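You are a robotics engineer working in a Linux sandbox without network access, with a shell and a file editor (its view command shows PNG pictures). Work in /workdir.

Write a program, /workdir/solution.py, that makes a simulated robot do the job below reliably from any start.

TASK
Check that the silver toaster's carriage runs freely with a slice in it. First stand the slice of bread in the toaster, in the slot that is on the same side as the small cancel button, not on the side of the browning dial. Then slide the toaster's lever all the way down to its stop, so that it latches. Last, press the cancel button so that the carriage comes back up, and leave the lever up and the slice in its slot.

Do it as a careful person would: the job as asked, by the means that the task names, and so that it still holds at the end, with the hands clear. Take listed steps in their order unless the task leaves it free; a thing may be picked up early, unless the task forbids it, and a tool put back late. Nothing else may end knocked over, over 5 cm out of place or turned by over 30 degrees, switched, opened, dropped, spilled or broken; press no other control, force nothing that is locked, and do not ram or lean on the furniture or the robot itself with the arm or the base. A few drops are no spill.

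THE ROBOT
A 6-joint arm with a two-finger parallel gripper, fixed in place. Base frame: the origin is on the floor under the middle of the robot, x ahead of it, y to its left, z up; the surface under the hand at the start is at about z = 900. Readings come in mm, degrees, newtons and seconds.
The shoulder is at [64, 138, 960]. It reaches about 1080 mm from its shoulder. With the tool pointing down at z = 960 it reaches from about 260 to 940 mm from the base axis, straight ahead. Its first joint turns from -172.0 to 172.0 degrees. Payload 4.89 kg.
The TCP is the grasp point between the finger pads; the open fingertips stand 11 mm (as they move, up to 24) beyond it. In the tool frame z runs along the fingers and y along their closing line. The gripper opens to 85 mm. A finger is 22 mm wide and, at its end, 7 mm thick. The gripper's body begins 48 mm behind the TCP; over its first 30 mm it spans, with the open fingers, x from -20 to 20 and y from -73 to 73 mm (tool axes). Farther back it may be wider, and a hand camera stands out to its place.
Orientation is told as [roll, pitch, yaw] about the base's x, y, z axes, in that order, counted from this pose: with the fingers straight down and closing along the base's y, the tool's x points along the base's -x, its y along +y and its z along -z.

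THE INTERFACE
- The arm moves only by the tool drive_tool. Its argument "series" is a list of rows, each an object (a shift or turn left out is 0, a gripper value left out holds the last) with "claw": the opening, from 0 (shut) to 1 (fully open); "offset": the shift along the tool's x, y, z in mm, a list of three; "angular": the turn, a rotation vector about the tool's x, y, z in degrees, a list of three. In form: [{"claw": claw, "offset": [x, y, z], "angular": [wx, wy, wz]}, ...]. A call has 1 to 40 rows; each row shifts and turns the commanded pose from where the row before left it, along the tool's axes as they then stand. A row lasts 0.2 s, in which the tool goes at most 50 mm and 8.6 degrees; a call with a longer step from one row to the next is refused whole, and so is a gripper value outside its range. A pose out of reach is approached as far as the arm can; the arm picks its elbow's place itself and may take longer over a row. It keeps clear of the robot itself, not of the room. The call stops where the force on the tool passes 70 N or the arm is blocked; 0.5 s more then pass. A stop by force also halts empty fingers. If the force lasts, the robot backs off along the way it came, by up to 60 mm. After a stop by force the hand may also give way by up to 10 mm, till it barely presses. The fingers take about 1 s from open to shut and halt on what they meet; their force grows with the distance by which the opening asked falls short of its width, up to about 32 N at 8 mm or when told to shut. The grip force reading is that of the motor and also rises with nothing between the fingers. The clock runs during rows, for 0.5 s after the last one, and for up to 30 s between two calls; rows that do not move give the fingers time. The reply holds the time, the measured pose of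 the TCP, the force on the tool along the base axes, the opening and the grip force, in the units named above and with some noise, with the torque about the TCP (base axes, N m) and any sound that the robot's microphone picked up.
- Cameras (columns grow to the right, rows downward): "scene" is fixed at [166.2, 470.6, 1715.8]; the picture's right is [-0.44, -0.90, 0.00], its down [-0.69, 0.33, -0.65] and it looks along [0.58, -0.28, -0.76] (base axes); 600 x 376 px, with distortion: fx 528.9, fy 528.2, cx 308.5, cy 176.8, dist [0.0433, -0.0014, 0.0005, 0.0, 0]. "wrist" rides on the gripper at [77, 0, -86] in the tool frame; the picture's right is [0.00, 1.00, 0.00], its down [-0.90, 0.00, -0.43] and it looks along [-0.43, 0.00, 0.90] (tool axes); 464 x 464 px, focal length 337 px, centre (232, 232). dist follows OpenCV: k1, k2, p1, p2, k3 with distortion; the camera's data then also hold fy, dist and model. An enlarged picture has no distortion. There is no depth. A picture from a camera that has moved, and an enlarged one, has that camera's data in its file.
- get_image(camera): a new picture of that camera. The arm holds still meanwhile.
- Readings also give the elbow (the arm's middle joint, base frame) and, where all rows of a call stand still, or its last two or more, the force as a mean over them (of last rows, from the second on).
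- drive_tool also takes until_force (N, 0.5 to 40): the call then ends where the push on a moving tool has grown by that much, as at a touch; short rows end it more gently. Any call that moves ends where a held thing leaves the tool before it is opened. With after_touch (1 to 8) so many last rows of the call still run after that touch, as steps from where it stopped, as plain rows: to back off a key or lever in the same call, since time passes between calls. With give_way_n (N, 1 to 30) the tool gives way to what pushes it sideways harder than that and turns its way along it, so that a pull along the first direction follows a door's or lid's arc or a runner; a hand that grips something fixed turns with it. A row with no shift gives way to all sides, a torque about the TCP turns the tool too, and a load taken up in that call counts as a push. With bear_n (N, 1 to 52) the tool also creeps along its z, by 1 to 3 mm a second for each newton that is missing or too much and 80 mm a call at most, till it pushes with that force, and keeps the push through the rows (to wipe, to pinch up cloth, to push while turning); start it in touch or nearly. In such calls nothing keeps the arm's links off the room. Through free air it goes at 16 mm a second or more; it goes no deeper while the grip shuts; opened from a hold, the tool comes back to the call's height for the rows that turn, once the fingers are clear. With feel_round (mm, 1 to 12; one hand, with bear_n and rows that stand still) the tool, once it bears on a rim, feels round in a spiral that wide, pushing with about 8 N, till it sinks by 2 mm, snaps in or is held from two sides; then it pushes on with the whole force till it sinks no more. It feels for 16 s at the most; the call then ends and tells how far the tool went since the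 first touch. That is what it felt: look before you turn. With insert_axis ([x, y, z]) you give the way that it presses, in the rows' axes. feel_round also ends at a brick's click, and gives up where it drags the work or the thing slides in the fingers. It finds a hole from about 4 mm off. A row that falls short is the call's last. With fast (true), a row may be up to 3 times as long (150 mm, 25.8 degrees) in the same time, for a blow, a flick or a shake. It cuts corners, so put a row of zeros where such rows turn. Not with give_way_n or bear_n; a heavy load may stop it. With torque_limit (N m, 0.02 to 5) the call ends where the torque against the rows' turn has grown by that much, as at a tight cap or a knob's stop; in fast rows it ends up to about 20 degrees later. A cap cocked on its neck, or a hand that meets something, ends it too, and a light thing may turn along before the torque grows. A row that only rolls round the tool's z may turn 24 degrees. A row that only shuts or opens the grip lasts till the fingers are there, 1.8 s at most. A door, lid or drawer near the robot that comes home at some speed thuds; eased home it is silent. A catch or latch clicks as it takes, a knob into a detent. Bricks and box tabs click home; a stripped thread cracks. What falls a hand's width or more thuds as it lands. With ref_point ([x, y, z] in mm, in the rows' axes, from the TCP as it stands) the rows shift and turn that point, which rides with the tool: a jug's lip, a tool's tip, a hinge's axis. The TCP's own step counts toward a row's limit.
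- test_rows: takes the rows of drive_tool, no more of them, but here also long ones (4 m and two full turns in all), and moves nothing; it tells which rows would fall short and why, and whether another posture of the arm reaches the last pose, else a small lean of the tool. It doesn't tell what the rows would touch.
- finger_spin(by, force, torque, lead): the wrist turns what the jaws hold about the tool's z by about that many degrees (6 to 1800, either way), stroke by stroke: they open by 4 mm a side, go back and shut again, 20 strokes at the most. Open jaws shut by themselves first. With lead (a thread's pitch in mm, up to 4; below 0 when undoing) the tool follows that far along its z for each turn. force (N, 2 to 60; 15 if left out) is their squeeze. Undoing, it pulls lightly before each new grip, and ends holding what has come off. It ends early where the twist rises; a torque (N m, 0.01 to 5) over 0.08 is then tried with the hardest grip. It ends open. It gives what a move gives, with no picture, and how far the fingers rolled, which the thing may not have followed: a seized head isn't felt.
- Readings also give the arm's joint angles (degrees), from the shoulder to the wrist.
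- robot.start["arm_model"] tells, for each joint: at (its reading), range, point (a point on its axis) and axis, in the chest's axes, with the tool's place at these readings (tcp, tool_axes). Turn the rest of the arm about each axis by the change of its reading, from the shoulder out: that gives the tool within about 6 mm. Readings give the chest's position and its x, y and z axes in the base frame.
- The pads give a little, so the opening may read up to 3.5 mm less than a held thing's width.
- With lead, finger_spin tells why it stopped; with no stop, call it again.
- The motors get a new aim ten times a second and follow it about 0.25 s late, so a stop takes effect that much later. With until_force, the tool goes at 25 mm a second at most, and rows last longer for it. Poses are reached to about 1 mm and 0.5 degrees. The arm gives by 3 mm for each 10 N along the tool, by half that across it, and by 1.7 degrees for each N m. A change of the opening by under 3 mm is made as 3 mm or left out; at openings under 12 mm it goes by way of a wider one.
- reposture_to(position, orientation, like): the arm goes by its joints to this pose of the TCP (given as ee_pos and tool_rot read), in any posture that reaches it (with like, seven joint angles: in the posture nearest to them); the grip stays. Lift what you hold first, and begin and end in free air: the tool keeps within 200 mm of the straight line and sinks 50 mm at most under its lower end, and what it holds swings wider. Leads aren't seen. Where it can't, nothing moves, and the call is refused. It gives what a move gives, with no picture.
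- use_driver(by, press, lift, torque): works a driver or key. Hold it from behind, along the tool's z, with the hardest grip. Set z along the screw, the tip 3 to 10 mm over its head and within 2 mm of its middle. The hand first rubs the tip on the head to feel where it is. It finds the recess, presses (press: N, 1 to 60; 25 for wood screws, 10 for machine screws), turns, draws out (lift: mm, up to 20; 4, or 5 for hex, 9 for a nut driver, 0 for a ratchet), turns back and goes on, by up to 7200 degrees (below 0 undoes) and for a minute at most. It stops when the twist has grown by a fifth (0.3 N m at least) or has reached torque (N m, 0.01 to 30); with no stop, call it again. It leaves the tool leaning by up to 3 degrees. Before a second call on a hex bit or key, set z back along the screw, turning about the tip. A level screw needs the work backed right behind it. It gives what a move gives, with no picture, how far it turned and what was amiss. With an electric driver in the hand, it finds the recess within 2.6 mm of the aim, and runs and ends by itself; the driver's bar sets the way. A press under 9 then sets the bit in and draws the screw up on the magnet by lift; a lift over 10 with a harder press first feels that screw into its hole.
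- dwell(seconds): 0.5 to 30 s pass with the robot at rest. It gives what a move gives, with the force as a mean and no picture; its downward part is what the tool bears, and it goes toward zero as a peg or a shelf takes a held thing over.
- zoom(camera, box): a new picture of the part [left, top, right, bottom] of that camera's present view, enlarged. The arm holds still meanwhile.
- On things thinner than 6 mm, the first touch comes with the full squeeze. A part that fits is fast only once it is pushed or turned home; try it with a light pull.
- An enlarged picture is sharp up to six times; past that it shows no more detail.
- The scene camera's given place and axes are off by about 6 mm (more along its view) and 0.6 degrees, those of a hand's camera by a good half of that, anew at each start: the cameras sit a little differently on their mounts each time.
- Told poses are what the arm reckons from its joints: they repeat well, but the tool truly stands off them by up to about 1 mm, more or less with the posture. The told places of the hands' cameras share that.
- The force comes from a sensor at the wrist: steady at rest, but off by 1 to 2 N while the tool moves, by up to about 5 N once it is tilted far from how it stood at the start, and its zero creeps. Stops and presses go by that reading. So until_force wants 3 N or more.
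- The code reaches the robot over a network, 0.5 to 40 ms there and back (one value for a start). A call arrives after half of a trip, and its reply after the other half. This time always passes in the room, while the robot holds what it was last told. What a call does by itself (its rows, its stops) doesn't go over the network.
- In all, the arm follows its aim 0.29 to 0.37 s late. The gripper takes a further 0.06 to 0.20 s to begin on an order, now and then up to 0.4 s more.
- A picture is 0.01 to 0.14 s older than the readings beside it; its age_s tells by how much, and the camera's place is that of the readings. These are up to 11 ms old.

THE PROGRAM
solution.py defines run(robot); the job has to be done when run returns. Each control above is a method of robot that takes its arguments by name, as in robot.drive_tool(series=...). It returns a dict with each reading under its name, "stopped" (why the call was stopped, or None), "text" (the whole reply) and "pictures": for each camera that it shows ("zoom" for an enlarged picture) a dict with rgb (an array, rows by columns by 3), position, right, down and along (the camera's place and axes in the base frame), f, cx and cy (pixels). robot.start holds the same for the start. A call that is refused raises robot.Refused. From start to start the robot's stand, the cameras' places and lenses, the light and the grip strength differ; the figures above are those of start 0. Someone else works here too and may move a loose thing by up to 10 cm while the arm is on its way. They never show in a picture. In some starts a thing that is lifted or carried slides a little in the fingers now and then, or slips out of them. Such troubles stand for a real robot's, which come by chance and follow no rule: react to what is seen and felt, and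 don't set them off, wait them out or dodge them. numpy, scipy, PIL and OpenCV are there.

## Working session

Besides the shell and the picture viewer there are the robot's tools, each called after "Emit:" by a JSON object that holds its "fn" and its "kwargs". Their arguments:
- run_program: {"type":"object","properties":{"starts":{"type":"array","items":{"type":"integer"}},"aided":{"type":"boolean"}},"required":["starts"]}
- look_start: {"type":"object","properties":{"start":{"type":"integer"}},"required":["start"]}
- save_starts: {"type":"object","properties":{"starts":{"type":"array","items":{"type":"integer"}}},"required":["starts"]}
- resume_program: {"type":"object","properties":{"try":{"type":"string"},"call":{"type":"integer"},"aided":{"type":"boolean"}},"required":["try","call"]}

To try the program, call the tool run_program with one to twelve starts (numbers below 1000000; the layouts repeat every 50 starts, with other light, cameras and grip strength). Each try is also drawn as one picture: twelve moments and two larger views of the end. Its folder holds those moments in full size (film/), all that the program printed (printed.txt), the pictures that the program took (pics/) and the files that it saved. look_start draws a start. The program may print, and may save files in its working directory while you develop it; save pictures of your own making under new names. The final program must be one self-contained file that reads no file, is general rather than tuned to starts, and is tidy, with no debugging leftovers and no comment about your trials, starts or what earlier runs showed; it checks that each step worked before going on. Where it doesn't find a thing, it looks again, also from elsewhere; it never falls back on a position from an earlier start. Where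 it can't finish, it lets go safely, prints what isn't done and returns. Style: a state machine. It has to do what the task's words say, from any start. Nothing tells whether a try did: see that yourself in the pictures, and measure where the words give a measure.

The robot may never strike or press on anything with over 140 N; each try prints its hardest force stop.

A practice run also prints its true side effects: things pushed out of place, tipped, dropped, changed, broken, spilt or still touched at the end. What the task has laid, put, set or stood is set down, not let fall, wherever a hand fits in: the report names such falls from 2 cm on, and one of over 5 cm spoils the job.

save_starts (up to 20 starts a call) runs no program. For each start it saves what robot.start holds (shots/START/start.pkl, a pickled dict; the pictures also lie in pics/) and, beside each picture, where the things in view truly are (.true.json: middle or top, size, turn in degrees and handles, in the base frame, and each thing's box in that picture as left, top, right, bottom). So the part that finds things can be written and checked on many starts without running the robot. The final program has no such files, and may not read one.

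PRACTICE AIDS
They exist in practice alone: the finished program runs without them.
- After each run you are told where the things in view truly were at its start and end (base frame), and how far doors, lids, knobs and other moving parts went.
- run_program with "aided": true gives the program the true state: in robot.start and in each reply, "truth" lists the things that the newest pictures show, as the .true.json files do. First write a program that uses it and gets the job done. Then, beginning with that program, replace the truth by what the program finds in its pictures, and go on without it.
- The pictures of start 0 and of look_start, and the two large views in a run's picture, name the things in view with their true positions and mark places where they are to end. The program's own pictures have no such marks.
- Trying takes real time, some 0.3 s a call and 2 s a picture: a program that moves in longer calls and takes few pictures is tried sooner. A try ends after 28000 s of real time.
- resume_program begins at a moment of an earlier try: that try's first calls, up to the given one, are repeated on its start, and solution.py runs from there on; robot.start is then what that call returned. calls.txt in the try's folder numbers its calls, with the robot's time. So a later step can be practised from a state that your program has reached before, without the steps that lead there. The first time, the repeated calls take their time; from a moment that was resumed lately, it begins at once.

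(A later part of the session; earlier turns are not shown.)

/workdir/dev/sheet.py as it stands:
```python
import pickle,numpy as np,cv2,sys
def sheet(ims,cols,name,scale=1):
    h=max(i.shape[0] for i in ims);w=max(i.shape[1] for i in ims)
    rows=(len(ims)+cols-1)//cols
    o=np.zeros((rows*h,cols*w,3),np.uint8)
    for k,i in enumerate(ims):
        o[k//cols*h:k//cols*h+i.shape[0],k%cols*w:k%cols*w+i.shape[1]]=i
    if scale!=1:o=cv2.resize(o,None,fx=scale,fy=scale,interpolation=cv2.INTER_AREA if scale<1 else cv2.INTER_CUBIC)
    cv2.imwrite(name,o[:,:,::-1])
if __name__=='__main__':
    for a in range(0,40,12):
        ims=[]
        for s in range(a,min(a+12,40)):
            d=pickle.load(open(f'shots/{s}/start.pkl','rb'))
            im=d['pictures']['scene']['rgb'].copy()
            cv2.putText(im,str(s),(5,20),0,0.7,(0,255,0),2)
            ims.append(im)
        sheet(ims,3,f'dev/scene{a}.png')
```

```bash
cd /workdir; python3 - <<'E'
import json
for s in (38,48,49,1):
    for c in('wrist','scene'):
        for t in json.load(open(f'shots/{s}/pics/000_{c}.true.json'))['things']:print(s,c,t)
E
python3 - <<'E'
import sys;sys.path.insert(0,'/workdir/dev')
from sheet import *
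ims=[]
for s in range(12):
    d=pickle.load(open(f'/workdir/shots/{s}/start.pkl','rb'))
    im=d['pictures']['wrist']['rgb'].copy()
    cv2.putText(im,str(s),(5,20),0,0.7,(0,255,0),2)
    ims.append(im)
sheet(ims,4,'/workdir/dev/w0.png')
for s in range(50):
    d=pickle.load(open(f'/workdir/shots/{s}/start.pkl','rb'))
    p=d['pictures']['scene'];w=d['pictures']['wrist']
    print(s,p['position'],p['f'],p['rgb'].shape,p.get('model'),p.get('dist'),w['f'],w['rgb'].shape,w.get('dist'),np.round(w['position']-d['ee_pos'],1),w['along'],d['joint angles'])
E
```

```text
38 wrist {'name': 'slice of bread', 'centre': [855.0, 148.0, 913.0], 'corners': [[851.0, 79.0, 909.0], [923.0, 144.0, 910.0], [856.0, 216.0, 913.0], [787.0, 141.0, 917.0]], 'top_z': 919.0, 'box': [310, 358, 376, 412]}
38 wrist {'name': 'left toaster slot', 'top': [745.0, 446.0, 1020.0], 'size': [159.0, 26.0], 'yaw': 45.0}
38 wrist {'name': 'toaster lever', 'centre': [743.0, 404.0, 1026.0], 'handles': [[659.0, 320.0, 1063.0]], 'moves': 'slides', 'axis': [0.0, 0.0, -1.0], 'now': -0.0, 'shut_open': [0.0, 76.0]}
38 wrist {'name': 'toaster cancel button', 'centre': [647.0, 350.0, 938.0], 'handles': [[646.0, 349.0, 938.0]], 'moves': 'slides', 'axis': [0.71, 0.71, 0.0], 'now': -0.0, 'shut_open': [0.0, 2.0]}
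38 scene {'name': 'slice of bread', 'centre': [855.0, 148.0, 913.0], 'corners': [[851.0, 79.0, 909.0], [923.0, 144.0, 910.0], [856.0, 216.0, 913.0], [787.0, 141.0, 917.0]], 'top_z': 919.0, 'box': [372, 190, 426, 240]}
38 scene {'name': 'left toaster slot', 'top': [745.0, 446.0, 1020.0], 'size': [159.0, 26.0], 'yaw': 45.0}
38 scene {'name': 'toaster lever', 'centre': [743.0, 404.0, 1026.0], 'handles': [[659.0, 320.0, 1063.0]], 'moves': 'slides', 'axis': [0.0, 0.0, -1.0], 'now': -0.0, 'shut_open': [0.0, 76.0], 'box': [258, 110, 296, 201]}
38 scene {'name': 'toaster cancel button', 'centre': [647.0, 350.0, 938.0], 'handles': [[646.0, 349.0, 938.0]], 'moves': 'slides', 'axis': [0.71, 0.71, 0.0], 'now': -0.0, 'shut_open': [0.0, 2.0], 'box': [263, 214, 269, 218]}
48 wrist {'name': 'slice of bread', 'centre': [855.0, 148.0, 913.0], 'corners': [[851.0, 79.0, 909.0], [923.0, 144.0, 910.0], [856.0, 216.0, 913.0], [787.0, 141.0, 917.0]], 'top_z': 919.0, 'box': [230, 334, 311, 396]}
48 wrist {'name': 'toaster lever', 'centre': [743.0, 404.0, 1026.0], 'handles': [[659.0, 320.0, 1063.0]], 'moves': 'slides', 'axis': [0.0, 0.0, -1.0], 'now': -0.0, 'shut_open': [0.0, 76.0], 'box': [438, 326, 464, 353]}
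48 wrist {'name': 'toaster cancel button', 'centre': [647.0, 350.0, 938.0], 'handles': [[646.0, 349.0, 938.0]], 'moves': 'slides', 'axis': [0.71, 0.71, 0.0], 'now': -0.0, 'shut_open': [0.0, 2.0], 'box': [419, 267, 430, 276]}
48 wrist {'name': 'toaster browning dial', 'centre': [687.0, 305.0, 938.0], 'handles': [[686.0, 305.0, 938.0]], 'moves': 'turns', 'axis': [0.71, 0.71, 0.0], 'pivot': [691.0, 310.0, 938.0], 'now': 100.0, 'shut_open': [0.0, 250.0]}
48 scene {'name': 'slice of bread', 'centre': [855.0, 148.0, 913.0], 'corners': [[851.0, 79.0, 909.0], [923.0, 144.0, 910.0], [856.0, 216.0, 913.0], [787.0, 141.0, 917.0]], 'top_z': 919.0, 'box': [282, 184, 332, 216]}
48 scene {'name': 'toaster lever', 'centre': [743.0, 404.0, 1026.0], 'handles': [[659.0, 320.0, 1063.0]], 'moves': 'slides', 'axis': [0.0, 0.0, -1.0], 'now': -0.0, 'shut_open': [0.0, 76.0], 'box': [267, 208, 281, 222]}
48 scene {'name': 'toaster cancel button', 'centre': [647.0, 350.0, 938.0], 'handles': [[646.0, 349.0, 938.0]], 'moves': 'slides', 'axis': [0.71, 0.71, 0.0], 'now': -0.0, 'shut_open': [0.0, 2.0]}
48 scene {'name': 'toaster browning dial', 'centre': [687.0, 305.0, 938.0], 'handles': [[686.0, 305.0, 938.0]], 'moves': 'turns', 'axis': [0.71, 0.71, 0.0], 'pivot': [691.0, 310.0, 938.0], 'now': 100.0, 'shut_open': [0.0, 250.0], 'box': [274, 244, 282, 255]}
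49 wrist {'name': 'slice of bread', 'centre': [855.0, 148.0, 913.0], 'corners': [[851.0, 79.0, 909.0], [923.0, 144.0, 910.0], [856.0, 216.0, 913.0], [787.0, 141.0, 917.0]], 'top_z': 919.0, 'box': [169, 350, 248, 410]}
49 wrist {'name': 'toaster lever', 'centre': [743.0, 404.0, 1026.0], 'handles': [[659.0, 320.0, 1063.0]], 'moves': 'slides', 'axis': [0.0, 0.0, -1.0], 'now': -0.0, 'shut_open': [0.0, 76.0], 'box': [333, 350, 364, 379]}
49 wrist {'name': 'toaster cancel button', 'centre': [647.0, 350.0, 938.0], 'handles': [[646.0, 349.0, 938.0]], 'moves': 'slides', 'axis': [0.71, 0.71, 0.0], 'now': -0.0, 'shut_open': [0.0, 2.0], 'box': [341, 287, 348, 296]}
49 wrist {'name': 'kitchen scale tare button', 'centre': [469.0, 420.0, 919.0], 'handles': [[469.0, 420.0, 921.0]], 'moves': 'slides', 'axis': [0.0, 0.0, -1.0], 'now': -0.0, 'shut_open': [0.0, 2.0], 'box': [410, 157, 425, 172]}
49 wrist {'name': 'toaster browning dial', 'centre': [687.0, 305.0, 938.0], 'handles': [[686.0, 305.0, 938.0]], 'moves': 'turns', 'axis': [0.71, 0.71, 0.0], 'pivot': [691.0, 310.0, 938.0], 'now': 100.0, 'shut_open': [0.0, 250.0], 'box': [303, 306, 320, 323]}
49 scene {'name': 'slice of bread', 'centre': [855.0, 148.0, 913.0], 'corners': [[851.0, 79.0, 909.0], [923.0, 144.0, 910.0], [856.0, 216.0, 913.0], [787.0, 141.0, 917.0]], 'top_z': 919.0, 'box': [264, 150, 322, 195]}
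49 scene {'name': 'toaster lever', 'centre': [743.0, 404.0, 1026.0], 'handles': [[659.0, 320.0, 1063.0]], 'moves': 'slides', 'axis': [0.0, 0.0, -1.0], 'now': -0.0, 'shut_open': [0.0, 76.0], 'box': [280, 228, 297, 250]}
49 scene {'name': 'toaster cancel button', 'centre': [647.0, 350.0, 938.0], 'handles': [[646.0, 349.0, 938.0]], 'moves': 'slides', 'axis': [0.71, 0.71, 0.0], 'now': -0.0, 'shut_open': [0.0, 2.0], 'box': [281, 292, 285, 301]}
49 scene {'name': 'kitchen scale tare button', 'centre': [469.0, 420.0, 919.0], 'handles': [[469.0, 420.0, 921.0]], 'moves': 'slides', 'axis': [0.0, 0.0, -1.0], 'now': -0.0, 'shut_open': [0.0, 2.0]}
49 scene {'name': 'toaster browning dial', 'centre': [687.0, 305.0, 938.0], 'handles': [[686.0, 305.0, 938.0]], 'moves': 'turns', 'axis': [0.71, 0.71, 0.0], 'pivot': [691.0, 310.0, 938.0], 'now': 100.0, 'shut_open': [0.0, 250.0], 'box': [285, 257, 292, 272]}
1 wrist {'name': 'slice of bread', 'centre': [890.0, 112.0, 913.0], 'corners': [[887.0, 44.0, 909.0], [958.0, 109.0, 910.0], [892.0, 181.0, 913.0], [822.0, 105.0, 917.0]], 'top_z': 919.0, 'box': [69, 425, 125, 464]}
1 wrist {'name': 'toaster lever', 'centre': [778.0, 369.0, 1026.0], 'handles': [[694.0, 284.0, 1063.0]], 'moves': 'slides', 'axis': [0.0, 0.0, -1.0], 'now': -0.0, 'shut_open': [0.0, 76.0]}
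1 wrist {'name': 'toaster cancel button', 'centre': [682.0, 315.0, 938.0], 'handles': [[681.0, 314.0, 938.0]], 'moves': 'slides', 'axis': [0.71, 0.71, 0.0], 'now': -0.0, 'shut_open': [0.0, 2.0], 'box': [178, 383, 185, 392]}
1 wrist {'name': 'kitchen scale tare button', 'centre': [505.0, 385.0, 919.0], 'handles': [[505.0, 385.0, 921.0]], 'moves': 'slides', 'axis': [0.0, 0.0, -1.0], 'now': -0.0, 'shut_open': [0.0, 2.0], 'box': [215, 290, 227, 300]}
1 wrist {'name': 'kitchen scale', 'centre': [527.0, 484.0, 909.0], 'size': [170.0, 220.0, 18.0], 'yaw': -45.0, 'tilt': 0, 'foot_top_z': [900.0, 918.0], 'box': [202, 230, 347, 366]}
1 scene {'name': 'slice of bread', 'centre': [890.0, 112.0, 913.0], 'corners': [[887.0, 44.0, 909.0], [958.0, 109.0, 910.0], [892.0, 181.0, 913.0], [822.0, 105.0, 917.0]], 'top_z': 919.0, 'box': [301, 130, 354, 167]}
1 scene {'name': 'toaster lever', 'centre': [778.0, 369.0, 1026.0], 'handles': [[694.0, 284.0, 1063.0]], 'moves': 'slides', 'axis': [0.0, 0.0, -1.0], 'now': -0.0, 'shut_open': [0.0, 76.0], 'box': [293, 167, 309, 184]}
1 scene {'name': 'toaster cancel button', 'centre': [682.0, 315.0, 938.0], 'handles': [[681.0, 314.0, 938.0]], 'moves': 'slides', 'axis': [0.71, 0.71, 0.0], 'now': -0.0, 'shut_open': [0.0, 2.0], 'box': [288, 227, 292, 234]}
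1 scene {'name': 'kitchen scale tare button', 'centre': [505.0, 385.0, 919.0], 'handles': [[505.0, 385.0, 921.0]], 'moves': 'slides', 'axis': [0.0, 0.0, -1.0], 'now': -0.0, 'shut_open': [0.0, 2.0], 'box': [297, 319, 308, 329]}
1 scene {'name': 'kitchen scale', 'centre': [527.0, 484.0, 909.0], 'size': [170.0, 220.0, 18.0], 'yaw': -45.0, 'tilt': 0, 'foot_top_z': [900.0, 918.0], 'box': [159, 285, 318, 379]}
0 [ 166.2  470.6 1715.8] 528.9 (376, 600, 3) radial [ 0.0433 -0.0014  0.0005  0.      0.    ] 337.4 (464, 464, 3) None [-77.    0.4  84.9] [ 4.293e-01 -4.000e-04 -9.032e-01] [-1.6, -19.9, 0.0, 82.8, 62.8, 90.1, -1.6]
1 [  82.2  614.7 1693.3] 521.3 (376, 600, 3) radial [ 0.0433 -0.0014  0.0005  0.      0.    ] 337.4 (464, 464, 3) None [-77.5  -0.3  84.7] [ 0.4322  0.002  -0.9017] [45.3, -6.1, 0.0, 79.6, 73.6, 90.0, 45.2]
2 [  39.5  531.9 1515. ] 528.9 (376, 600, 3) radial [ 0.0433 -0.0014  0.0005  0.      0.    ] 337.4 (464, 464, 3) None [-76.5   0.2  84.9] [ 4.321e-01 -7.000e-04 -9.018e-01] [-17.3, -18.0, 0.0, 75.7, 57.7, 89.9, -17.4]
3 [ 131.9  427.4 1738.9] 528.9 (376, 600, 3) radial [ 0.0433 -0.0014  0.0005  0.      0.    ] 337.4 (464, 464, 3) None [-77.7  -0.7  84.3] [ 4.305e-01 -3.000e-04 -9.026e-01] [8.6, -17.8, 0.0, 77.4, 59.7, 90.0, 8.5]
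4 [ 669.3 -326.7 1659.3] 410.9 (376, 600, 3) radial [ 0.0433 -0.0014  0.0005  0.      0.    ] 337.4 (464, 464, 3) None [-76.2   0.1  84.8] [ 0.4304  0.0022 -0.9026] [29.7, -11.1, 0.0, 87.1, 76.1, 89.9, 29.7]
5 [ 919.   -73.4 1799.6] 384.8 (376, 600, 3) radial [ 0.0433 -0.0014  0.0005  0.      0.    ] 337.4 (464, 464, 3) None [-77.2   0.2  84.7] [ 4.299e-01  3.000e-04 -9.029e-01] [51.0, -6.4, 0.0, 80.0, 73.6, 90.0, 51.0]
6 [ 690.  -347.9 1800.9] 448.2 (376, 600, 3) radial [ 0.0433 -0.0014  0.0005  0.      0.    ] 337.4 (464, 464, 3) None [-76.5   0.1  84.2] [ 4.322e-01  5.000e-04 -9.018e-01] [41.8, -15.6, 0.0, 77.6, 62.0, 90.0, 41.8]
7 [  40.7  587.  1519.7] 528.9 (376, 600, 3) radial [ 0.0433 -0.0014  0.0005  0.      0.    ] 337.4 (464, 464, 3) None [-77.    0.4  84.6] [ 0.4314  0.001  -0.9021] [-41.9, -9.8, 0.0, 80.0, 70.2, 90.0, -41.9]
8 [ 122.   569.  1846.4] 494.9 (376, 600, 3) radial [ 0.0433 -0.0014  0.0005  0.      0.    ] 337.4 (464, 464, 3) None [-76.6  -0.6  84.2] [ 4.314e-01  1.000e-04 -9.021e-01] [45.2, -15.3, 0.0, 77.4, 62.1, 90.1, 45.1]
9 [ 966.4  -74.6 1826.8] 363.6 (376, 600, 3) radial [ 0.0433 -0.0014  0.0005  0.      0.    ] 337.4 (464, 464, 3) None [-76.6   0.2  85. ] [ 0.4312 -0.002  -0.9023] [56.1, -5.1, 0.0, 80.3, 75.2, 90.1, 56.1]
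10 [ 690.6 -261.9 1822.4] 448.5 (376, 600, 3) radial [ 0.0433 -0.0014  0.0005  0.      0.    ] 337.4 (464, 464, 3) None [-76.6  -0.5  84.4] [ 0.4314  0.0014 -0.9021] [48.6, -12.9, 0.0, 70.9, 58.0, 90.0, 48.5]
11 [ 409.4  602.5 1771.3] 528.9 (376, 600, 3) radial [ 0.0433 -0.0014  0.0005  0.      0.    ] 337.4 (464, 464, 3) None [-77.4  -0.3  84.4] [ 4.313e-01  1.000e-04 -9.022e-01] [-36.6, -20.7, 0.0, 84.4, 63.7, 90.0, -36.6]
12 [ 688.4 -328.1 1695.9] 407.7 (376, 600, 3) radial [ 0.0433 -0.0014  0.0005  0.      0.    ] 337.4 (464, 464, 3) None [-77.2   0.4  84.5] [ 0.43   -0.001  -0.9029] [44.6, -7.2, 0.0, 80.8, 73.6, 90.0, 44.7]
13 [ 694.8 -251.7 1750.2] 431.7 (376, 600, 3) radial [ 0.0433 -0.0014  0.0005  0.      0.    ] 337.4 (464, 464, 3) None [-76.5   0.   84.9] [ 0.4285  0.0017 -0.9035] [10.1, -10.8, 0.0, 79.7, 68.9, 90.0, 10.1]
14 [ 200.9  575.7 1720.2] 528.9 (376, 600, 3) radial [ 0.0433 -0.0014  0.0005  0.      0.    ] 337.4 (464, 464, 3) None [-77.3  -0.1  84.6] [ 4.300e-01 -2.000e-04 -9.028e-01] [-34.8, -11.8, 0.0, 71.1, 59.3, 90.0, -34.8]
15 [  20.8  499.6 2011.6] 528.9 (376, 600, 3) radial [ 0.0433 -0.0014  0.0005  0.      0.    ] 337.4 (464, 464, 3) None [-76.7   0.4  84.5] [ 4.311e-01 -2.000e-04 -9.023e-01] [-9.1, -10.0, 0.0, 79.0, 69.1, 90.0, -9.1]
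16 [ 196.   817.6 1740.8] 528.9 (376, 600, 3) radial [ 0.0433 -0.0014  0.0005  0.      0.    ] 337.4 (464, 464, 3) None [-77.   -0.7  84.5] [ 4.302e-01  7.000e-04 -9.027e-01] [48.8, -16.9, 0.0, 83.9, 67.2, 90.0, 48.8]
17 [ 326.   616.1 1738.7] 528.9 (376, 600, 3) radial [ 0.0433 -0.0014  0.0005  0.      0.    ] 337.4 (464, 464, 3) None [-77.4   0.8  83.9] [ 0.4298 -0.0032 -0.903 ] [13.2, -21.1, 0.0, 88.8, 67.8, 90.1, 13.5]
18 [ 663.1 -592.6 2012.4] 528.9 (376, 600, 3) radial [ 0.0433 -0.0014  0.0005  0.      0.    ] 337.4 (464, 464, 3) None [-76.6   0.4  83.6] [ 4.300e-01 -6.000e-04 -9.028e-01] [28.6, -15.7, 0.0, 74.4, 58.8, 90.0, 28.6]
19 [ 333.3  610.7 1784.1] 528.9 (376, 600, 3) radial [ 0.0433 -0.0014  0.0005  0.      0.    ] 337.4 (464, 464, 3) None [-76.2  -0.5  85. ] [ 0.4281  0.0015 -0.9037] [-43.0, -10.4, 0.0, 82.6, 72.2, 90.0, -43.0]
20 [1054.4  -23.2 1828.9] 370.2 (376, 600, 3) radial [ 0.0433 -0.0014  0.0005  0.      0.    ] 337.4 (464, 464, 3) None [-77.5  -0.5  84.5] [ 4.304e-01 -1.000e-04 -9.026e-01] [48.5, -13.8, 0.0, 73.7, 59.9, 90.0, 48.5]
21 [ 266.2  791.6 1753.5] 528.9 (376, 600, 3) radial [ 0.0433 -0.0014  0.0005  0.      0.    ] 337.4 (464, 464, 3) None [-76.5   0.4  84.4] [ 0.4304 -0.0012 -0.9026] [38.4, -16.4, 0.0, 79.2, 62.8, 90.0, 38.4]
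22 [ 776.3 -781.5 2308. ] 528.9 (376, 600, 3) radial [ 0.0433 -0.0014  0.0005  0.      0.    ] 337.4 (464, 464, 3) None [-76.6   0.6  84.4] [ 4.303e-01  6.000e-04 -9.027e-01] [54.0, -10.7, 0.0, 89.8, 79.1, 90.0, 54.0]
23 [ 118.   437.3 1725.8] 498.7 (376, 600, 3) radial [ 0.0433 -0.0014  0.0005  0.      0.    ] 337.4 (464, 464, 3) None [-77.1  -0.1  84.9] [ 0.4295  0.0023 -0.9031] [-30.6, -20.3, 0.0, 82.8, 62.5, 89.9, -30.7]
24 [ 983.8 -350.  1634.2] 421.2 (376, 600, 3) radial [ 0.0433 -0.0014  0.0005  0.      0.    ] 337.4 (464, 464, 3) None [-76.8  -0.3  84.8] [ 0.431   0.     -0.9024] [24.0, -19.2, 0.0, 84.9, 65.7, 90.0, 23.9]
25 [ 144.1  487.7 1734.1] 528.9 (376, 600, 3) radial [ 0.0433 -0.0014  0.0005  0.      0.    ] 337.4 (464, 464, 3) None [-76.7   0.5  84.7] [ 0.4298 -0.0012 -0.9029] [-32.5, -8.5, 0.0, 84.2, 75.7, 90.0, -32.4]
26 [ 901.7 -532.7 2082.4] 528.9 (376, 600, 3) radial [ 0.0433 -0.0014  0.0005  0.      0.    ] 337.4 (464, 464, 3) None [-76.6   0.6  84.8] [ 4.305e-01 -9.000e-04 -9.026e-01] [46.5, -14.5, 0.0, 75.6, 61.0, 90.0, 46.5]
27 [ 184.2  363.2 1723.9] 526.1 (376, 600, 3) radial [ 0.0433 -0.0014  0.0005  0.      0.    ] 337.4 (464, 464, 3) None [-76.2  -0.1  85. ] [ 4.310e-01 -8.000e-04 -9.024e-01] [-16.0, -23.5, 0.0, 94.0, 70.5, 90.0, -16.0]
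28 [ 843.9 -451.4 2096.6] 528.9 (376, 600, 3) radial [ 0.0433 -0.0014  0.0005  0.      0.    ] 337.4 (464, 464, 3) None [-76.3   0.   85.1] [ 4.297e-01  3.000e-04 -9.030e-01] [-18.5, -20.7, 0.0, 83.8, 63.2, 90.0, -18.5]
29 [ 722.9 -263.3 1818.2] 441.2 (376, 600, 3) radial [ 0.0433 -0.0014  0.0005  0.      0.    ] 337.4 (464, 464, 3) None [-77.2   0.3  84.3] [ 4.303e-01 -9.000e-04 -9.027e-01] [32.1, -16.8, 0.0, 78.7, 62.0, 90.0, 32.1]
30 [ 518.4 -713.7 1691. ] 528.9 (376, 600, 3) radial [ 0.0433 -0.0014  0.0005  0.      0.    ] 337.4 (464, 464, 3) None [-77.6   0.3  84.1] [ 0.4302  0.0012 -0.9028] [37.6, -13.8, 0.0, 87.6, 73.9, 90.0, 37.6]
31 [ 398.2  866.  1680.4] 528.9 (376, 600, 3) radial [ 0.0433 -0.0014  0.0005  0.      0.    ] 337.4 (464, 464, 3) None [-76.4   0.4  85. ] [ 4.292e-01 -6.000e-04 -9.032e-01] [25.0, -16.8, 0.0, 77.2, 60.3, 90.0, 25.0]
32 [ 257.8  542.8 1712.3] 528.9 (376, 600, 3) radial [ 0.0433 -0.0014  0.0005  0.      0.    ] 337.4 (464, 464, 3) None [-76.5  -0.5  84.7] [ 4.284e-01 -9.000e-04 -9.036e-01] [-29.1, -11.5, 0.0, 78.5, 67.0, 90.1, -29.1]
33 [ 234.4  613.5 1718.7] 528.9 (376, 600, 3) radial [ 0.0433 -0.0014  0.0005  0.      0.    ] 337.4 (464, 464, 3) None [-76.2   0.1  84.4] [ 4.298e-01  2.000e-04 -9.030e-01] [-28.9, -20.6, 0.0, 83.7, 63.1, 90.0, -29.1]
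34 [ 631.5 -321.5 1784.5] 451.9 (376, 600, 3) radial [ 0.0433 -0.0014  0.0005  0.      0.    ] 337.4 (464, 464, 3) None [-77.3  -0.1  84.7] [ 0.4302  0.0031 -0.9027] [23.7, -15.5, 0.0, 72.9, 57.5, 89.8, 23.7]
35 [ 169.5  795.7 1599.7] 528.9 (376, 600, 3) radial [ 0.0433 -0.0014  0.0005  0.      0.    ] 337.4 (464, 464, 3) None [-76.5   0.6  84.3] [ 0.4294  0.0012 -0.9031] [28.8, -17.4, 0.0, 80.0, 62.6, 90.0, 28.8]
36 [ 687.7 -363.8 1724.9] 424.1 (376, 600, 3) radial [ 0.0433 -0.0014  0.0005  0.      0.    ] 337.4 (464, 464, 3) None [-76.8   0.5  84.5] [ 4.300e-01 -5.000e-04 -9.028e-01] [44.2, -17.0, 0.0, 83.0, 66.1, 90.0, 44.2]
37 [  31.7  713.2 2031.2] 528.9 (376, 600, 3) radial [ 0.0433 -0.0014  0.0005  0.      0.    ] 337.4 (464, 464, 3) None [-76.6  -0.6  84.1] [ 0.4329  0.0031 -0.9015] [-40.2, -19.2, 0.0, 79.6, 60.5, 89.9, -40.4]
38 [ 362.   -23.2 1899. ] 499.3 (376, 600, 3) radial [ 0.0433 -0.0014  0.0005  0.      0.    ] 337.4 (464, 464, 3) None [-76.9  -0.3  84.7] [ 4.302e-01  7.000e-04 -9.028e-01] [-36.8, -20.7, 0.0, 84.2, 63.5, 90.0, -36.8]
39 [ 689.1 -405.1 1702.9] 462.4 (376, 600, 3) radial [ 0.0433 -0.0014  0.0005  0.      0.    ] 337.4 (464, 464, 3) None [-76.7  -0.1  84.6] [ 0.4306  0.     -0.9026] [12.5, -17.4, 0.0, 76.7, 59.3, 90.0, 12.5]
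40 [ -63.5  410.2 2073.5] 528.9 (376, 600, 3) radial [ 0.0433 -0.0014  0.0005  0.      0.    ] 337.4 (464, 464, 3) None [-76.8  -0.8  84.4] [ 0.4314  0.0024 -0.9021] [-41.6, -20.3, 0.0, 83.4, 63.1, 90.0, -41.6]
41 [ 828.5 -412.8 1539.5] 424.2 (376, 600, 3) radial [ 0.0433 -0.0014  0.0005  0.      0.    ] 337.4 (464, 464, 3) None [-77.3  -0.1  85. ] [ 4.312e-01  7.000e-04 -9.023e-01] [-9.6, -5.9, 0.0, 79.2, 73.3, 90.0, -9.6]
42 [ -21.7  616.  1605.4] 528.9 (376, 600, 3) radial [ 0.0433 -0.0014  0.0005  0.      0.    ] 337.4 (464, 464, 3) None [-76.5   0.2  84.6] [ 4.296e-01 -1.000e-04 -9.030e-01] [36.4, -16.1, 0.0, 78.2, 61.9, 90.1, 36.3]
43 [1010.7  -98.7 1853.2] 382.4 (376, 600, 3) radial [ 0.0433 -0.0014  0.0005  0.      0.    ] 337.4 (464, 464, 3) None [-76.9  -0.5  84.4] [ 0.4304 -0.001  -0.9026] [31.9, -14.7, 0.0, 72.4, 57.7, 90.0, 31.9]
44 [ 826.1 -283.1 1792.5] 435.9 (376, 600, 3) radial [ 0.0433 -0.0014  0.0005  0.      0.    ] 337.4 (464, 464, 3) None [-76.8   0.7  84.2] [ 0.4312 -0.0028 -0.9022] [-26.9, -19.4, 0.0, 79.4, 60.2, 90.0, -26.8]
45 [ 784.6 -267.1 1789.3] 431.9 (376, 600, 3) radial [ 0.0433 -0.0014  0.0005  0.      0.    ] 337.4 (464, 464, 3) None [-77.1  -0.8  84.9] [ 4.307e-01 -2.000e-04 -9.026e-01] [16.3, -19.9, 0.0, 85.3, 65.5, 89.9, 16.4]
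46 [ 288.2  541.1 1728.2] 528.9 (376, 600, 3) radial [ 0.0433 -0.0014  0.0005  0.      0.    ] 337.4 (464, 464, 3) None [-77.1   0.6  84.9] [ 0.4284 -0.0018 -0.9036] [-7.5, -11.0, 0.0, 72.5, 61.4, 90.0, -7.4]
47 [  56.3  468.1 1509.1] 528.9 (376, 600, 3) radial [ 0.0433 -0.0014  0.0005  0.      0.    ] 337.4 (464, 464, 3) None [-77.5  -0.1  84.4] [ 4.323e-01 -4.000e-04 -9.018e-01] [-15.6, -11.7, 0.0, 86.6, 74.9, 90.0, -15.6]
48 [-148.7  645.2 1716.4] 528.9 (376, 600, 3) radial [ 0.0433 -0.0014  0.0005  0.      0.    ] 337.4 (464, 464, 3) None [-77.4   0.2  84.6] [ 4.309e-01 -7.000e-04 -9.024e-01] [-7.3, -11.0, 0.0, 83.2, 72.3, 90.1, -7.4]
49 [ 304.5  581.7 1694. ] 528.9 (376, 600, 3) radial [ 0.0433 -0.0014  0.0005  0.      0.    ] 337.4 (464, 464, 3) None [-78.1  -0.6  84. ] [ 0.4312  0.0025 -0.9023] [7.9, -10.7, 0.0, 84.5, 74.0, 89.9, 7.9]
```

View /workdir/dev/w0.png

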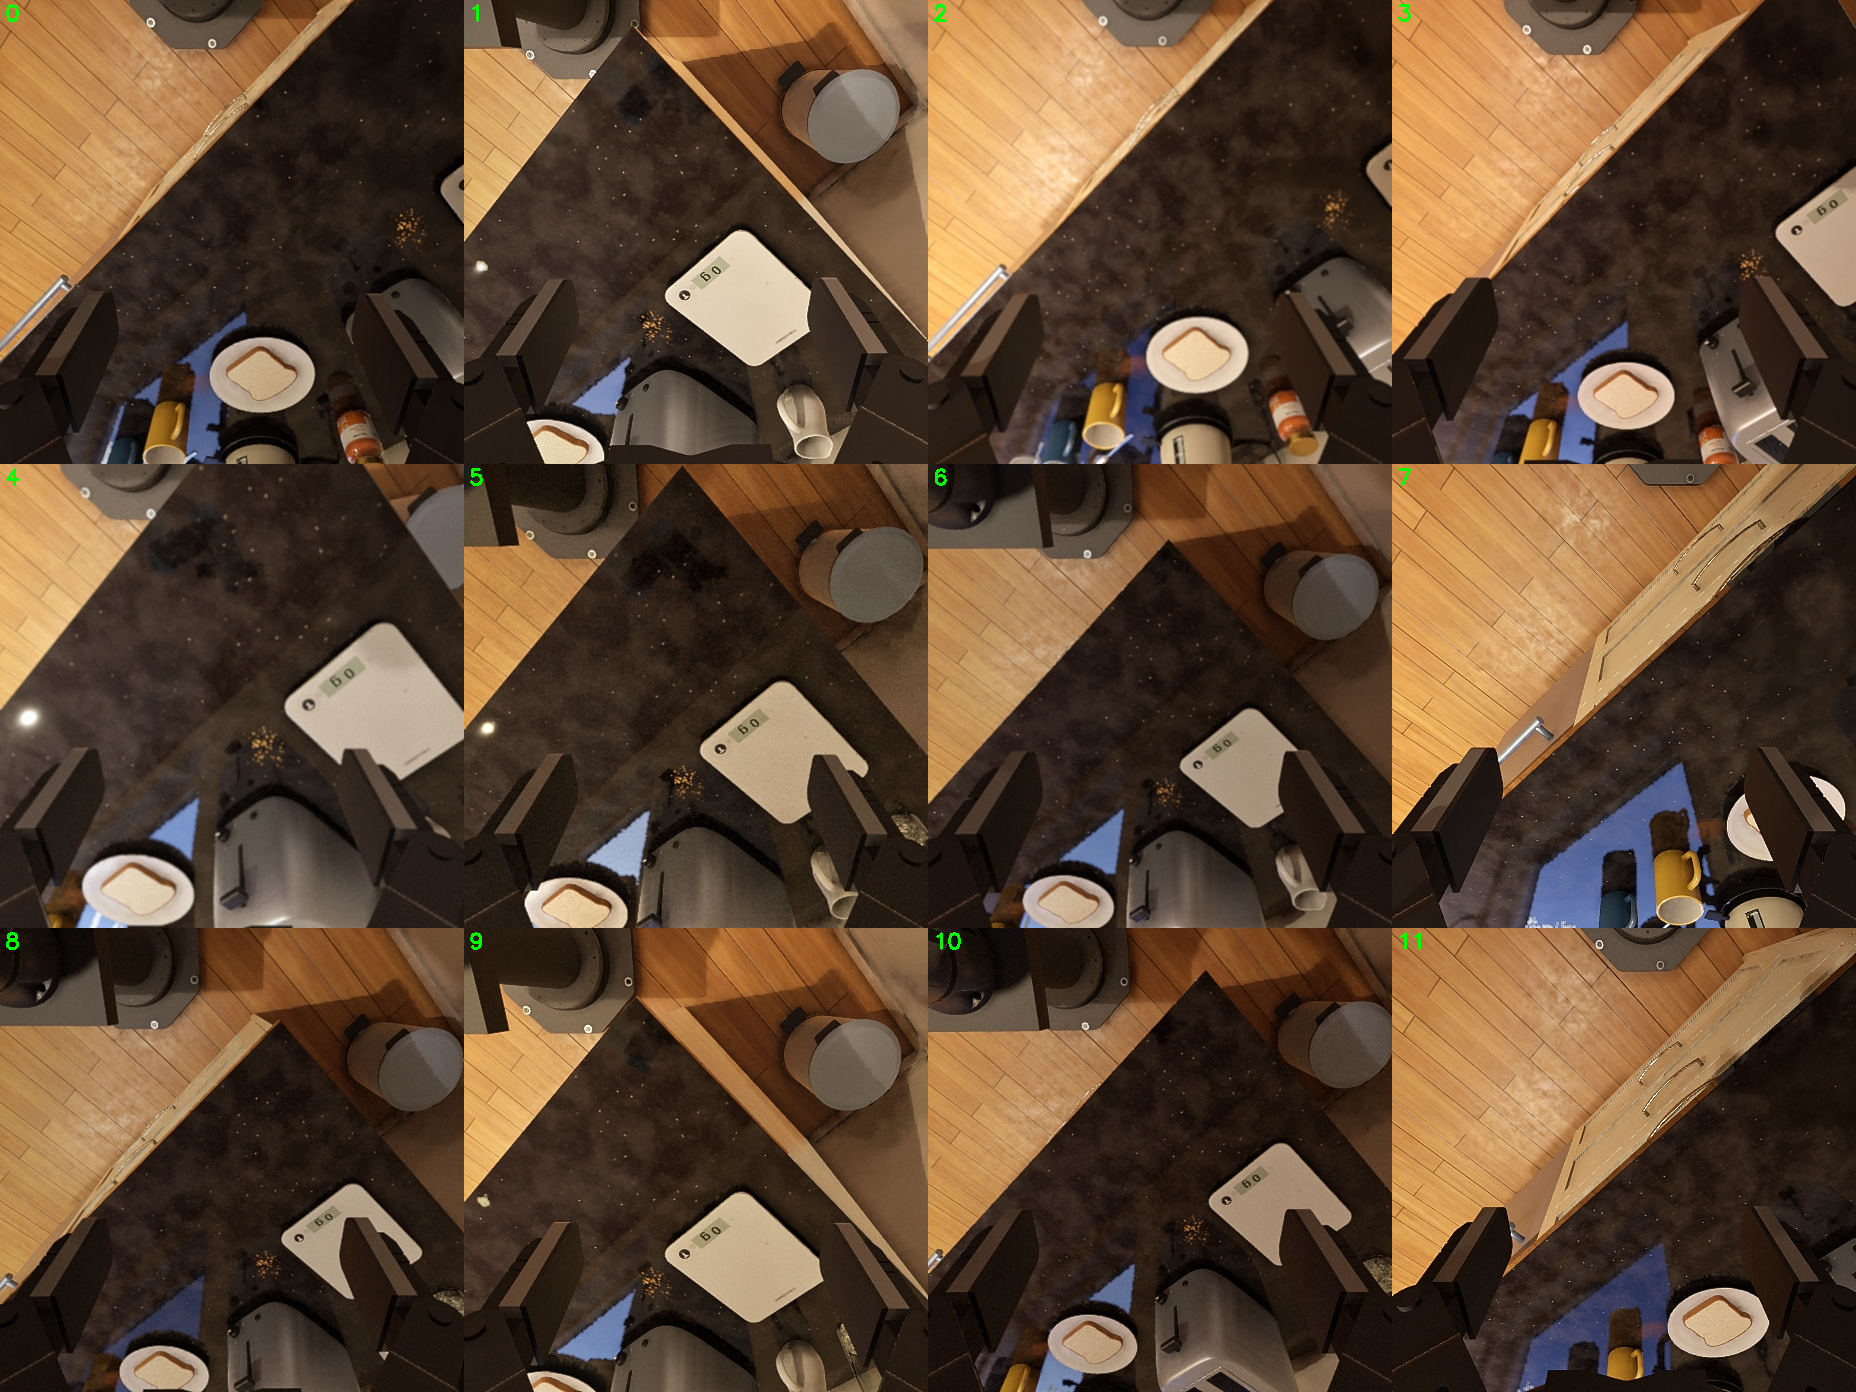

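```bash
cd /workdir; cat > dev/base.py <<'E'
import numpy as np, cv2, pickle, os, time
from scipy.spatial.transform import Rotation as Rot
np.set_printoptions(precision=1,suppress=True,linewidth=200)
R0=np.diag([-1.,1.,-1.])
Z=np.array([0,0,1.])
def unit(v):
    v=np.asarray(v,float);return v/np.linalg.norm(v)
def rmat(rpy): return Rot.from_euler('xyz',rpy,degrees=True).as_matrix()@R0
def rpy(R): return Rot.from_matrix(R@R0).as_euler('xyz',degrees=True)
def frame(z,x=None,y=None):
    z=unit(z)
    if x is not None:
        y=unit(np.cross(z,x));x=np.cross(y,z)
    else:
        x=unit(np.cross(y,z));y=np.cross(z,x)
    return np.column_stack([x,y,z])
CAMP=np.array([77,0,-86.]);CAMR=np.array([[0,1,0],[-0.903,0,-0.43],[-0.43,0,0.903]]).T
def look_pose(target,direction,dist,camside):
    """tool pose so that wrist cam looks at target along direction; camside = rough direction of tool x"""
    a=unit(direction);right=unit(np.cross(a,camside));down=np.cross(a,right)
    Rc=np.column_stack([right,down,a]);R=Rc@CAMR.T
    R=frame(R[:,2],x=R[:,0])
    return np.asarray(target)-a*dist-R@CAMP,R
class Arm:
    def __init__(s,robot):
        s.r=robot;s.last=robot.start;s.n=0
    @property
    def p(s): return np.array(s.last['ee_pos'],float)
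    @property
    def R(s): return rmat(s.last['tool_rot'])
    @property
    def F(s): return np.array(s.last['contact_force'],float)
    def rows(s,p,R,step=45,astep=8,p0=None,R0_=None):
        p0=s.p if p0 is None else p0;Ra=s.R if R0_ is None else R0_
        rv=Rot.from_matrix(Ra.T@R).as_rotvec()
        n=int(max(1,np.ceil(np.linalg.norm(p-p0)/step),np.ceil(np.degrees(np.linalg.norm(rv))/astep)))
        out=[]
        for i in range(n):
            Ri=Ra@Rot.from_rotvec(rv*i/n).as_matrix()
            out.append({'offset':(Ri.T@(p-p0)/n).tolist(),'angular':np.degrees(rv/n).tolist()})
        return out
    def drive(s,rows,**kw):
        s.last=s.r.drive_tool(series=rows,**kw);return s.last
    def go(s,p,R=None,claw=None,step=45,astep=8,tag='',**kw):
        R=s.R if R is None else R;p=np.asarray(p,float)
        rows=s.rows(p,R,step,astep)
        if claw is not None: rows[0]['claw']=claw
        for i in range(0,len(rows),40):
            s.drive(rows[i:i+40],**kw)
            if s.last['stopped']:break
        s.say(tag,'err',s.p-p,round(np.degrees(Rot.from_matrix(s.R.T@R).magnitude()),1))
        return s.last
    def claw(s,c,tag='claw'):
        s.drive([{'claw':c}]);s.say(tag)
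    def say(s,*a):
        l=s.last
        print(*a,'| t',l['time_s'],'p',s.p,'F',s.F,'w',l['grip_width'],l['grasp_force'],'q',np.array(l['joint angles']).round().astype(int).tolist(),l['stopped'] or '',{k:v for k,v in l.items() if 'sound' in k or 'heard' in k} or '')
    def pic(s,name,cam='wrist',box=None):
        r=s.r.get_image(camera=cam) if box is None else s.r.zoom(camera=cam,box=list(box))
        P=r['pictures'][cam if box is None else 'zoom']
        P=dict(P);P['state']={k:v for k,v in r.items() if k!='pictures'};P['state0']={k:v for k,v in s.last.items() if k!='pictures'}
        pickle.dump(P,open(f'{name}.pkl','wb'));cv2.imwrite(f'{name}.png',P['rgb'][:,:,::-1])
        return P
def proj(P,X):
    d=np.asarray(X,float)-P['position'];z=d@P['along'];x=d@P['right']/z;y=d@P['down']/z
    if P.get('dist') is not None:
        k=P['dist'];r2=x*x+y*y;g=1+k[0]*r2+k[1]*r2*r2+k[4]*r2**3
        x,y=x*g+2*k[2]*x*y+k[3]*(r2+2*x*x),y*g+k[2]*(r2+2*y*y)+2*k[3]*x*y
    return np.stack([P['cx']+P['f']*x,P['cy']+P.get('fy',P['f'])*y],-1)
def box_at(P,X,half):
    c=proj(P,X);h,w=P['rgb'].shape[:2]
    return [int(max(0,c[0]-half)),int(max(0,c[1]-half)),int(min(w,c[0]+half)),int(min(h,c[1]+half))]
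E
cat > dev/e1.py <<'E'
def run(robot):
    print(os.getcwd(),os.path.exists('/workdir/dev'))
    A=Arm(robot)
    L=np.array([624,355,0.]);u=unit([-1,-1,0]);v=unit([1,-1,0])
    W=lambda a,b,c:L+a*u+b*v+c*Z
    B=W(-17,260,913)
    S=robot.start['pictures']['scene']
    A.pic('s_bread','scene',box_at(S,B,55))
    print(A.last['text'])
    p,R=look_pose(B,-Z,330,u);A.go(p,R,tag='top');print(A.last['text'],A.last.keys())
    P=A.pic('top');print(P['state']['text']);A.pic('topz',box=box_at(P,B,110))
    p,R=look_pose(B,unit(-Z-0.9*u),330,u);A.go(p,R,tag='obl')
    P=A.pic('obl');A.pic('oblz',box=box_at(P,B,110))
    T=W(-40,0,1010)
    A.go(W(150,100,1200),tag='via')
    p,R=look_pose(T,unit(-Z-0.9*u),380,u);A.go(p,R,tag='tfront')
    P=A.pic('tfront');A.pic('tfrontz',box=box_at(P,T,120))
    T=W(-110,0,1085)
    A.go(W(0,0,1250),tag='via')
    p,R=look_pose(T,unit(-Z),330,u);A.go(p,R,tag='ttop')
    P=A.pic('ttop');A.pic('ttopz',box=box_at(P,T,150))
E
cat dev/base.py dev/e1.py > solution.py
```

```text
(no output)
```

Emit:
{"fn": "run_program", "kwargs": {"starts": [0], "aided": true}}

```text
start 0: the program ran to its end; ended at 10 s after 15 calls; force stops 0; side effects: toaster lever was not taken as far as it goes; picture: runs/004_start0/film.png
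truly, at the start (base frame, mm): slice of bread middle [820.0, 183.0, 913.0]; toaster lever middle [708.0, 439.0, 1026.0], slid to -0.0 (shut 0.0, open 76.0); toaster cancel button middle [612.0, 386.0, 938.0], slid to -0.0 (shut 0.0, open 2.0)
truly, at the end (base frame, mm): slice of bread middle [820.0, 183.0, 913.0]; left toaster slot top [710.0, 481.0, 1020.0], turned 45.0 degrees; toaster lever middle [708.0, 439.0, 1026.0], slid to -0.0 (shut 0.0, open 76.0); toaster cancel button middle [612.0, 386.0, 938.0], slid to -0.0 (shut 0.0, open 2.0); toaster middle [730.0, 461.0, 995.0], turned -45.0 degrees; toaster browning dial middle [652.0, 340.0, 938.0], turned to 100.0 degrees (shut 0.0, open 250.0); lid middle [969.0, 389.0, 999.0], turned -45.0 degrees; toaster plug middle [1016.0, 521.0, 1070.0], turned -45.0 degrees; milk jug middle [665.0, 651.0, 950.0], turned -135.0 degrees; kitchen scale tare button middle [434.0, 455.0, 919.0], slid to -0.0 (shut 0.0, open 2.0); kitchen scale middle [456.0, 555.0, 909.0], turned -45.0 degrees; side plate middle [820.0, 184.0, 910.0], turned -45.0 degrees; orange marmalade jar middle [969.0, 389.0, 951.0], turned -45.0 degrees
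truly, parts that move: toaster lever slides from 0 (shut) to 76 (open) mm: -0 at the start, -0 to -0 on the way, -0 at the end; toaster cancel button slides from 0 (shut) to 2 (open) mm: -0 at the start, -0 to -0 on the way, -0 at the end; toaster browning dial turns from 0 (shut) to 250 (open) degrees: 100 at the start, 100 to 100 on the way, 100 at the end; kettle lid turns from 0 (shut) to 82 (open) degrees: -0 at the start, -0 to -0 on the way, -0 at the end; kettle switch turns from 0 (shut) to 14 (open) degrees: 0 at the start, 0 to 0 on the way, 0 at the end; kitchen scale tare button slides from 0 (shut) to 2 (open) mm: -0 at the start, -0 to -0 on the way, -0 at the end
/workdir/runs/004_start0 True
time_s: 0.0
ee_pos: [367.5, 125.4, 1296.3]
tool_rot: [-0.1, 0.1, 0.0]
contact_force: [0.0, 0.0, 0.0]
moment: [0.0, 0.0, 0.0]
grip_width: 85.1
grasp_force: 0.0
joint angles: [-1.6, -19.9, 0.0, 82.8, 62.8, 90.1, -1.6]
elbow: [-85.1, 11.1, 1360.0]
chest position: [-0.0, 0.2, 960.0]
chest axes: [[1.0, 0.0, 0.0], [0.0, 1.0, 0.0], [0.0, 0.0, 1.0]]
top err [-105.2  -17.6   34.9] 11.6 | t 2.7 p [ 737.7  188.6 1167.1] F [ 0.  -0.2  0.1] w 85.1 0.0 q [8, 53, 0, 5, 41, 100, -25]  
time_s: 2.7
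ee_pos: [737.7, 188.6, 1167.1]
tool_rot: [-2.1, 19.8, 34.3]
contact_force: [0.0, -0.2, 0.1]
moment: [0.08, 0.01, 0.01]
grip_width: 85.1
grasp_force: 0.0
joint angles: [8.2, 53.1, 0.0, 4.7, 40.7, 100.5, -24.9]
elbow: [396.1, 56.2, 1214.9]
out of reach, approached as far as the arm can: row 10 (row 10: joint 3 at its end (1 is at the shoulder); short by 27.0 mm and 3.0 degrees)
joints allow a turn about the tool's z of: [200.0, -150.0]
chest position: [0.1, 0.2, 960.0]
chest axes: [[1.0, 0.0, 0.0], [0.0, 1.0, 0.0], [0.0, 0.0, 1.0]] dict_keys(['stopped', 'text', 'time_s', 'ee_pos', 'tool_rot', 'contact_force', 'moment', 'grip_width', 'grasp_force', 'joint angles', 'elbow', 'out of reach, approached as far as the arm can', "joints allow a turn about the tool's z of", 'chest position', 'chest axes', 'truth', 'pictures'])
taken
obl err [ 0.4 -0.2  0.3] 0.4 | t 4.5 p [ 733.7   96.4 1098. ] F [-0.1  0.2 -0.2] w 85.1 0.1 q [-8, 17, 0, 80, 107, 77, -52]  
via err [-0.2 -0.1 -1.3] 0.2 | t 6.1 p [ 588.4  178.1 1198.7] F [ 0.2  0.8 -0.4] w 85.1 0.2 q [0, -1, 0, 88, 98, 78, -44]  
tfront err [-0.7 -0.3  1.2] 0.2 | t 7.3 p [ 541.3  272.7 1233.1] F [-0.2  0.7 -0.3] w 85.1 0.1 q [11, -2, 0, 84, 95, 81, -33]  
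via err [0. 0. 1.] 0.2 | t 8.6 p [ 624.  355. 1251.] F [-0.1  0.3  0. ] w 85.1 0.2 q [18, 15, 0, 63, 92, 82, -26]  
ttop err [-63.  -63.2 -33.7] 26.4 | t 10.0 p [ 661.8  392.6 1270.5] F [-0.2  0.2  0.1] w 85.1 0.0 q [22, 45, 0, 5, 51, 90, -23]
```

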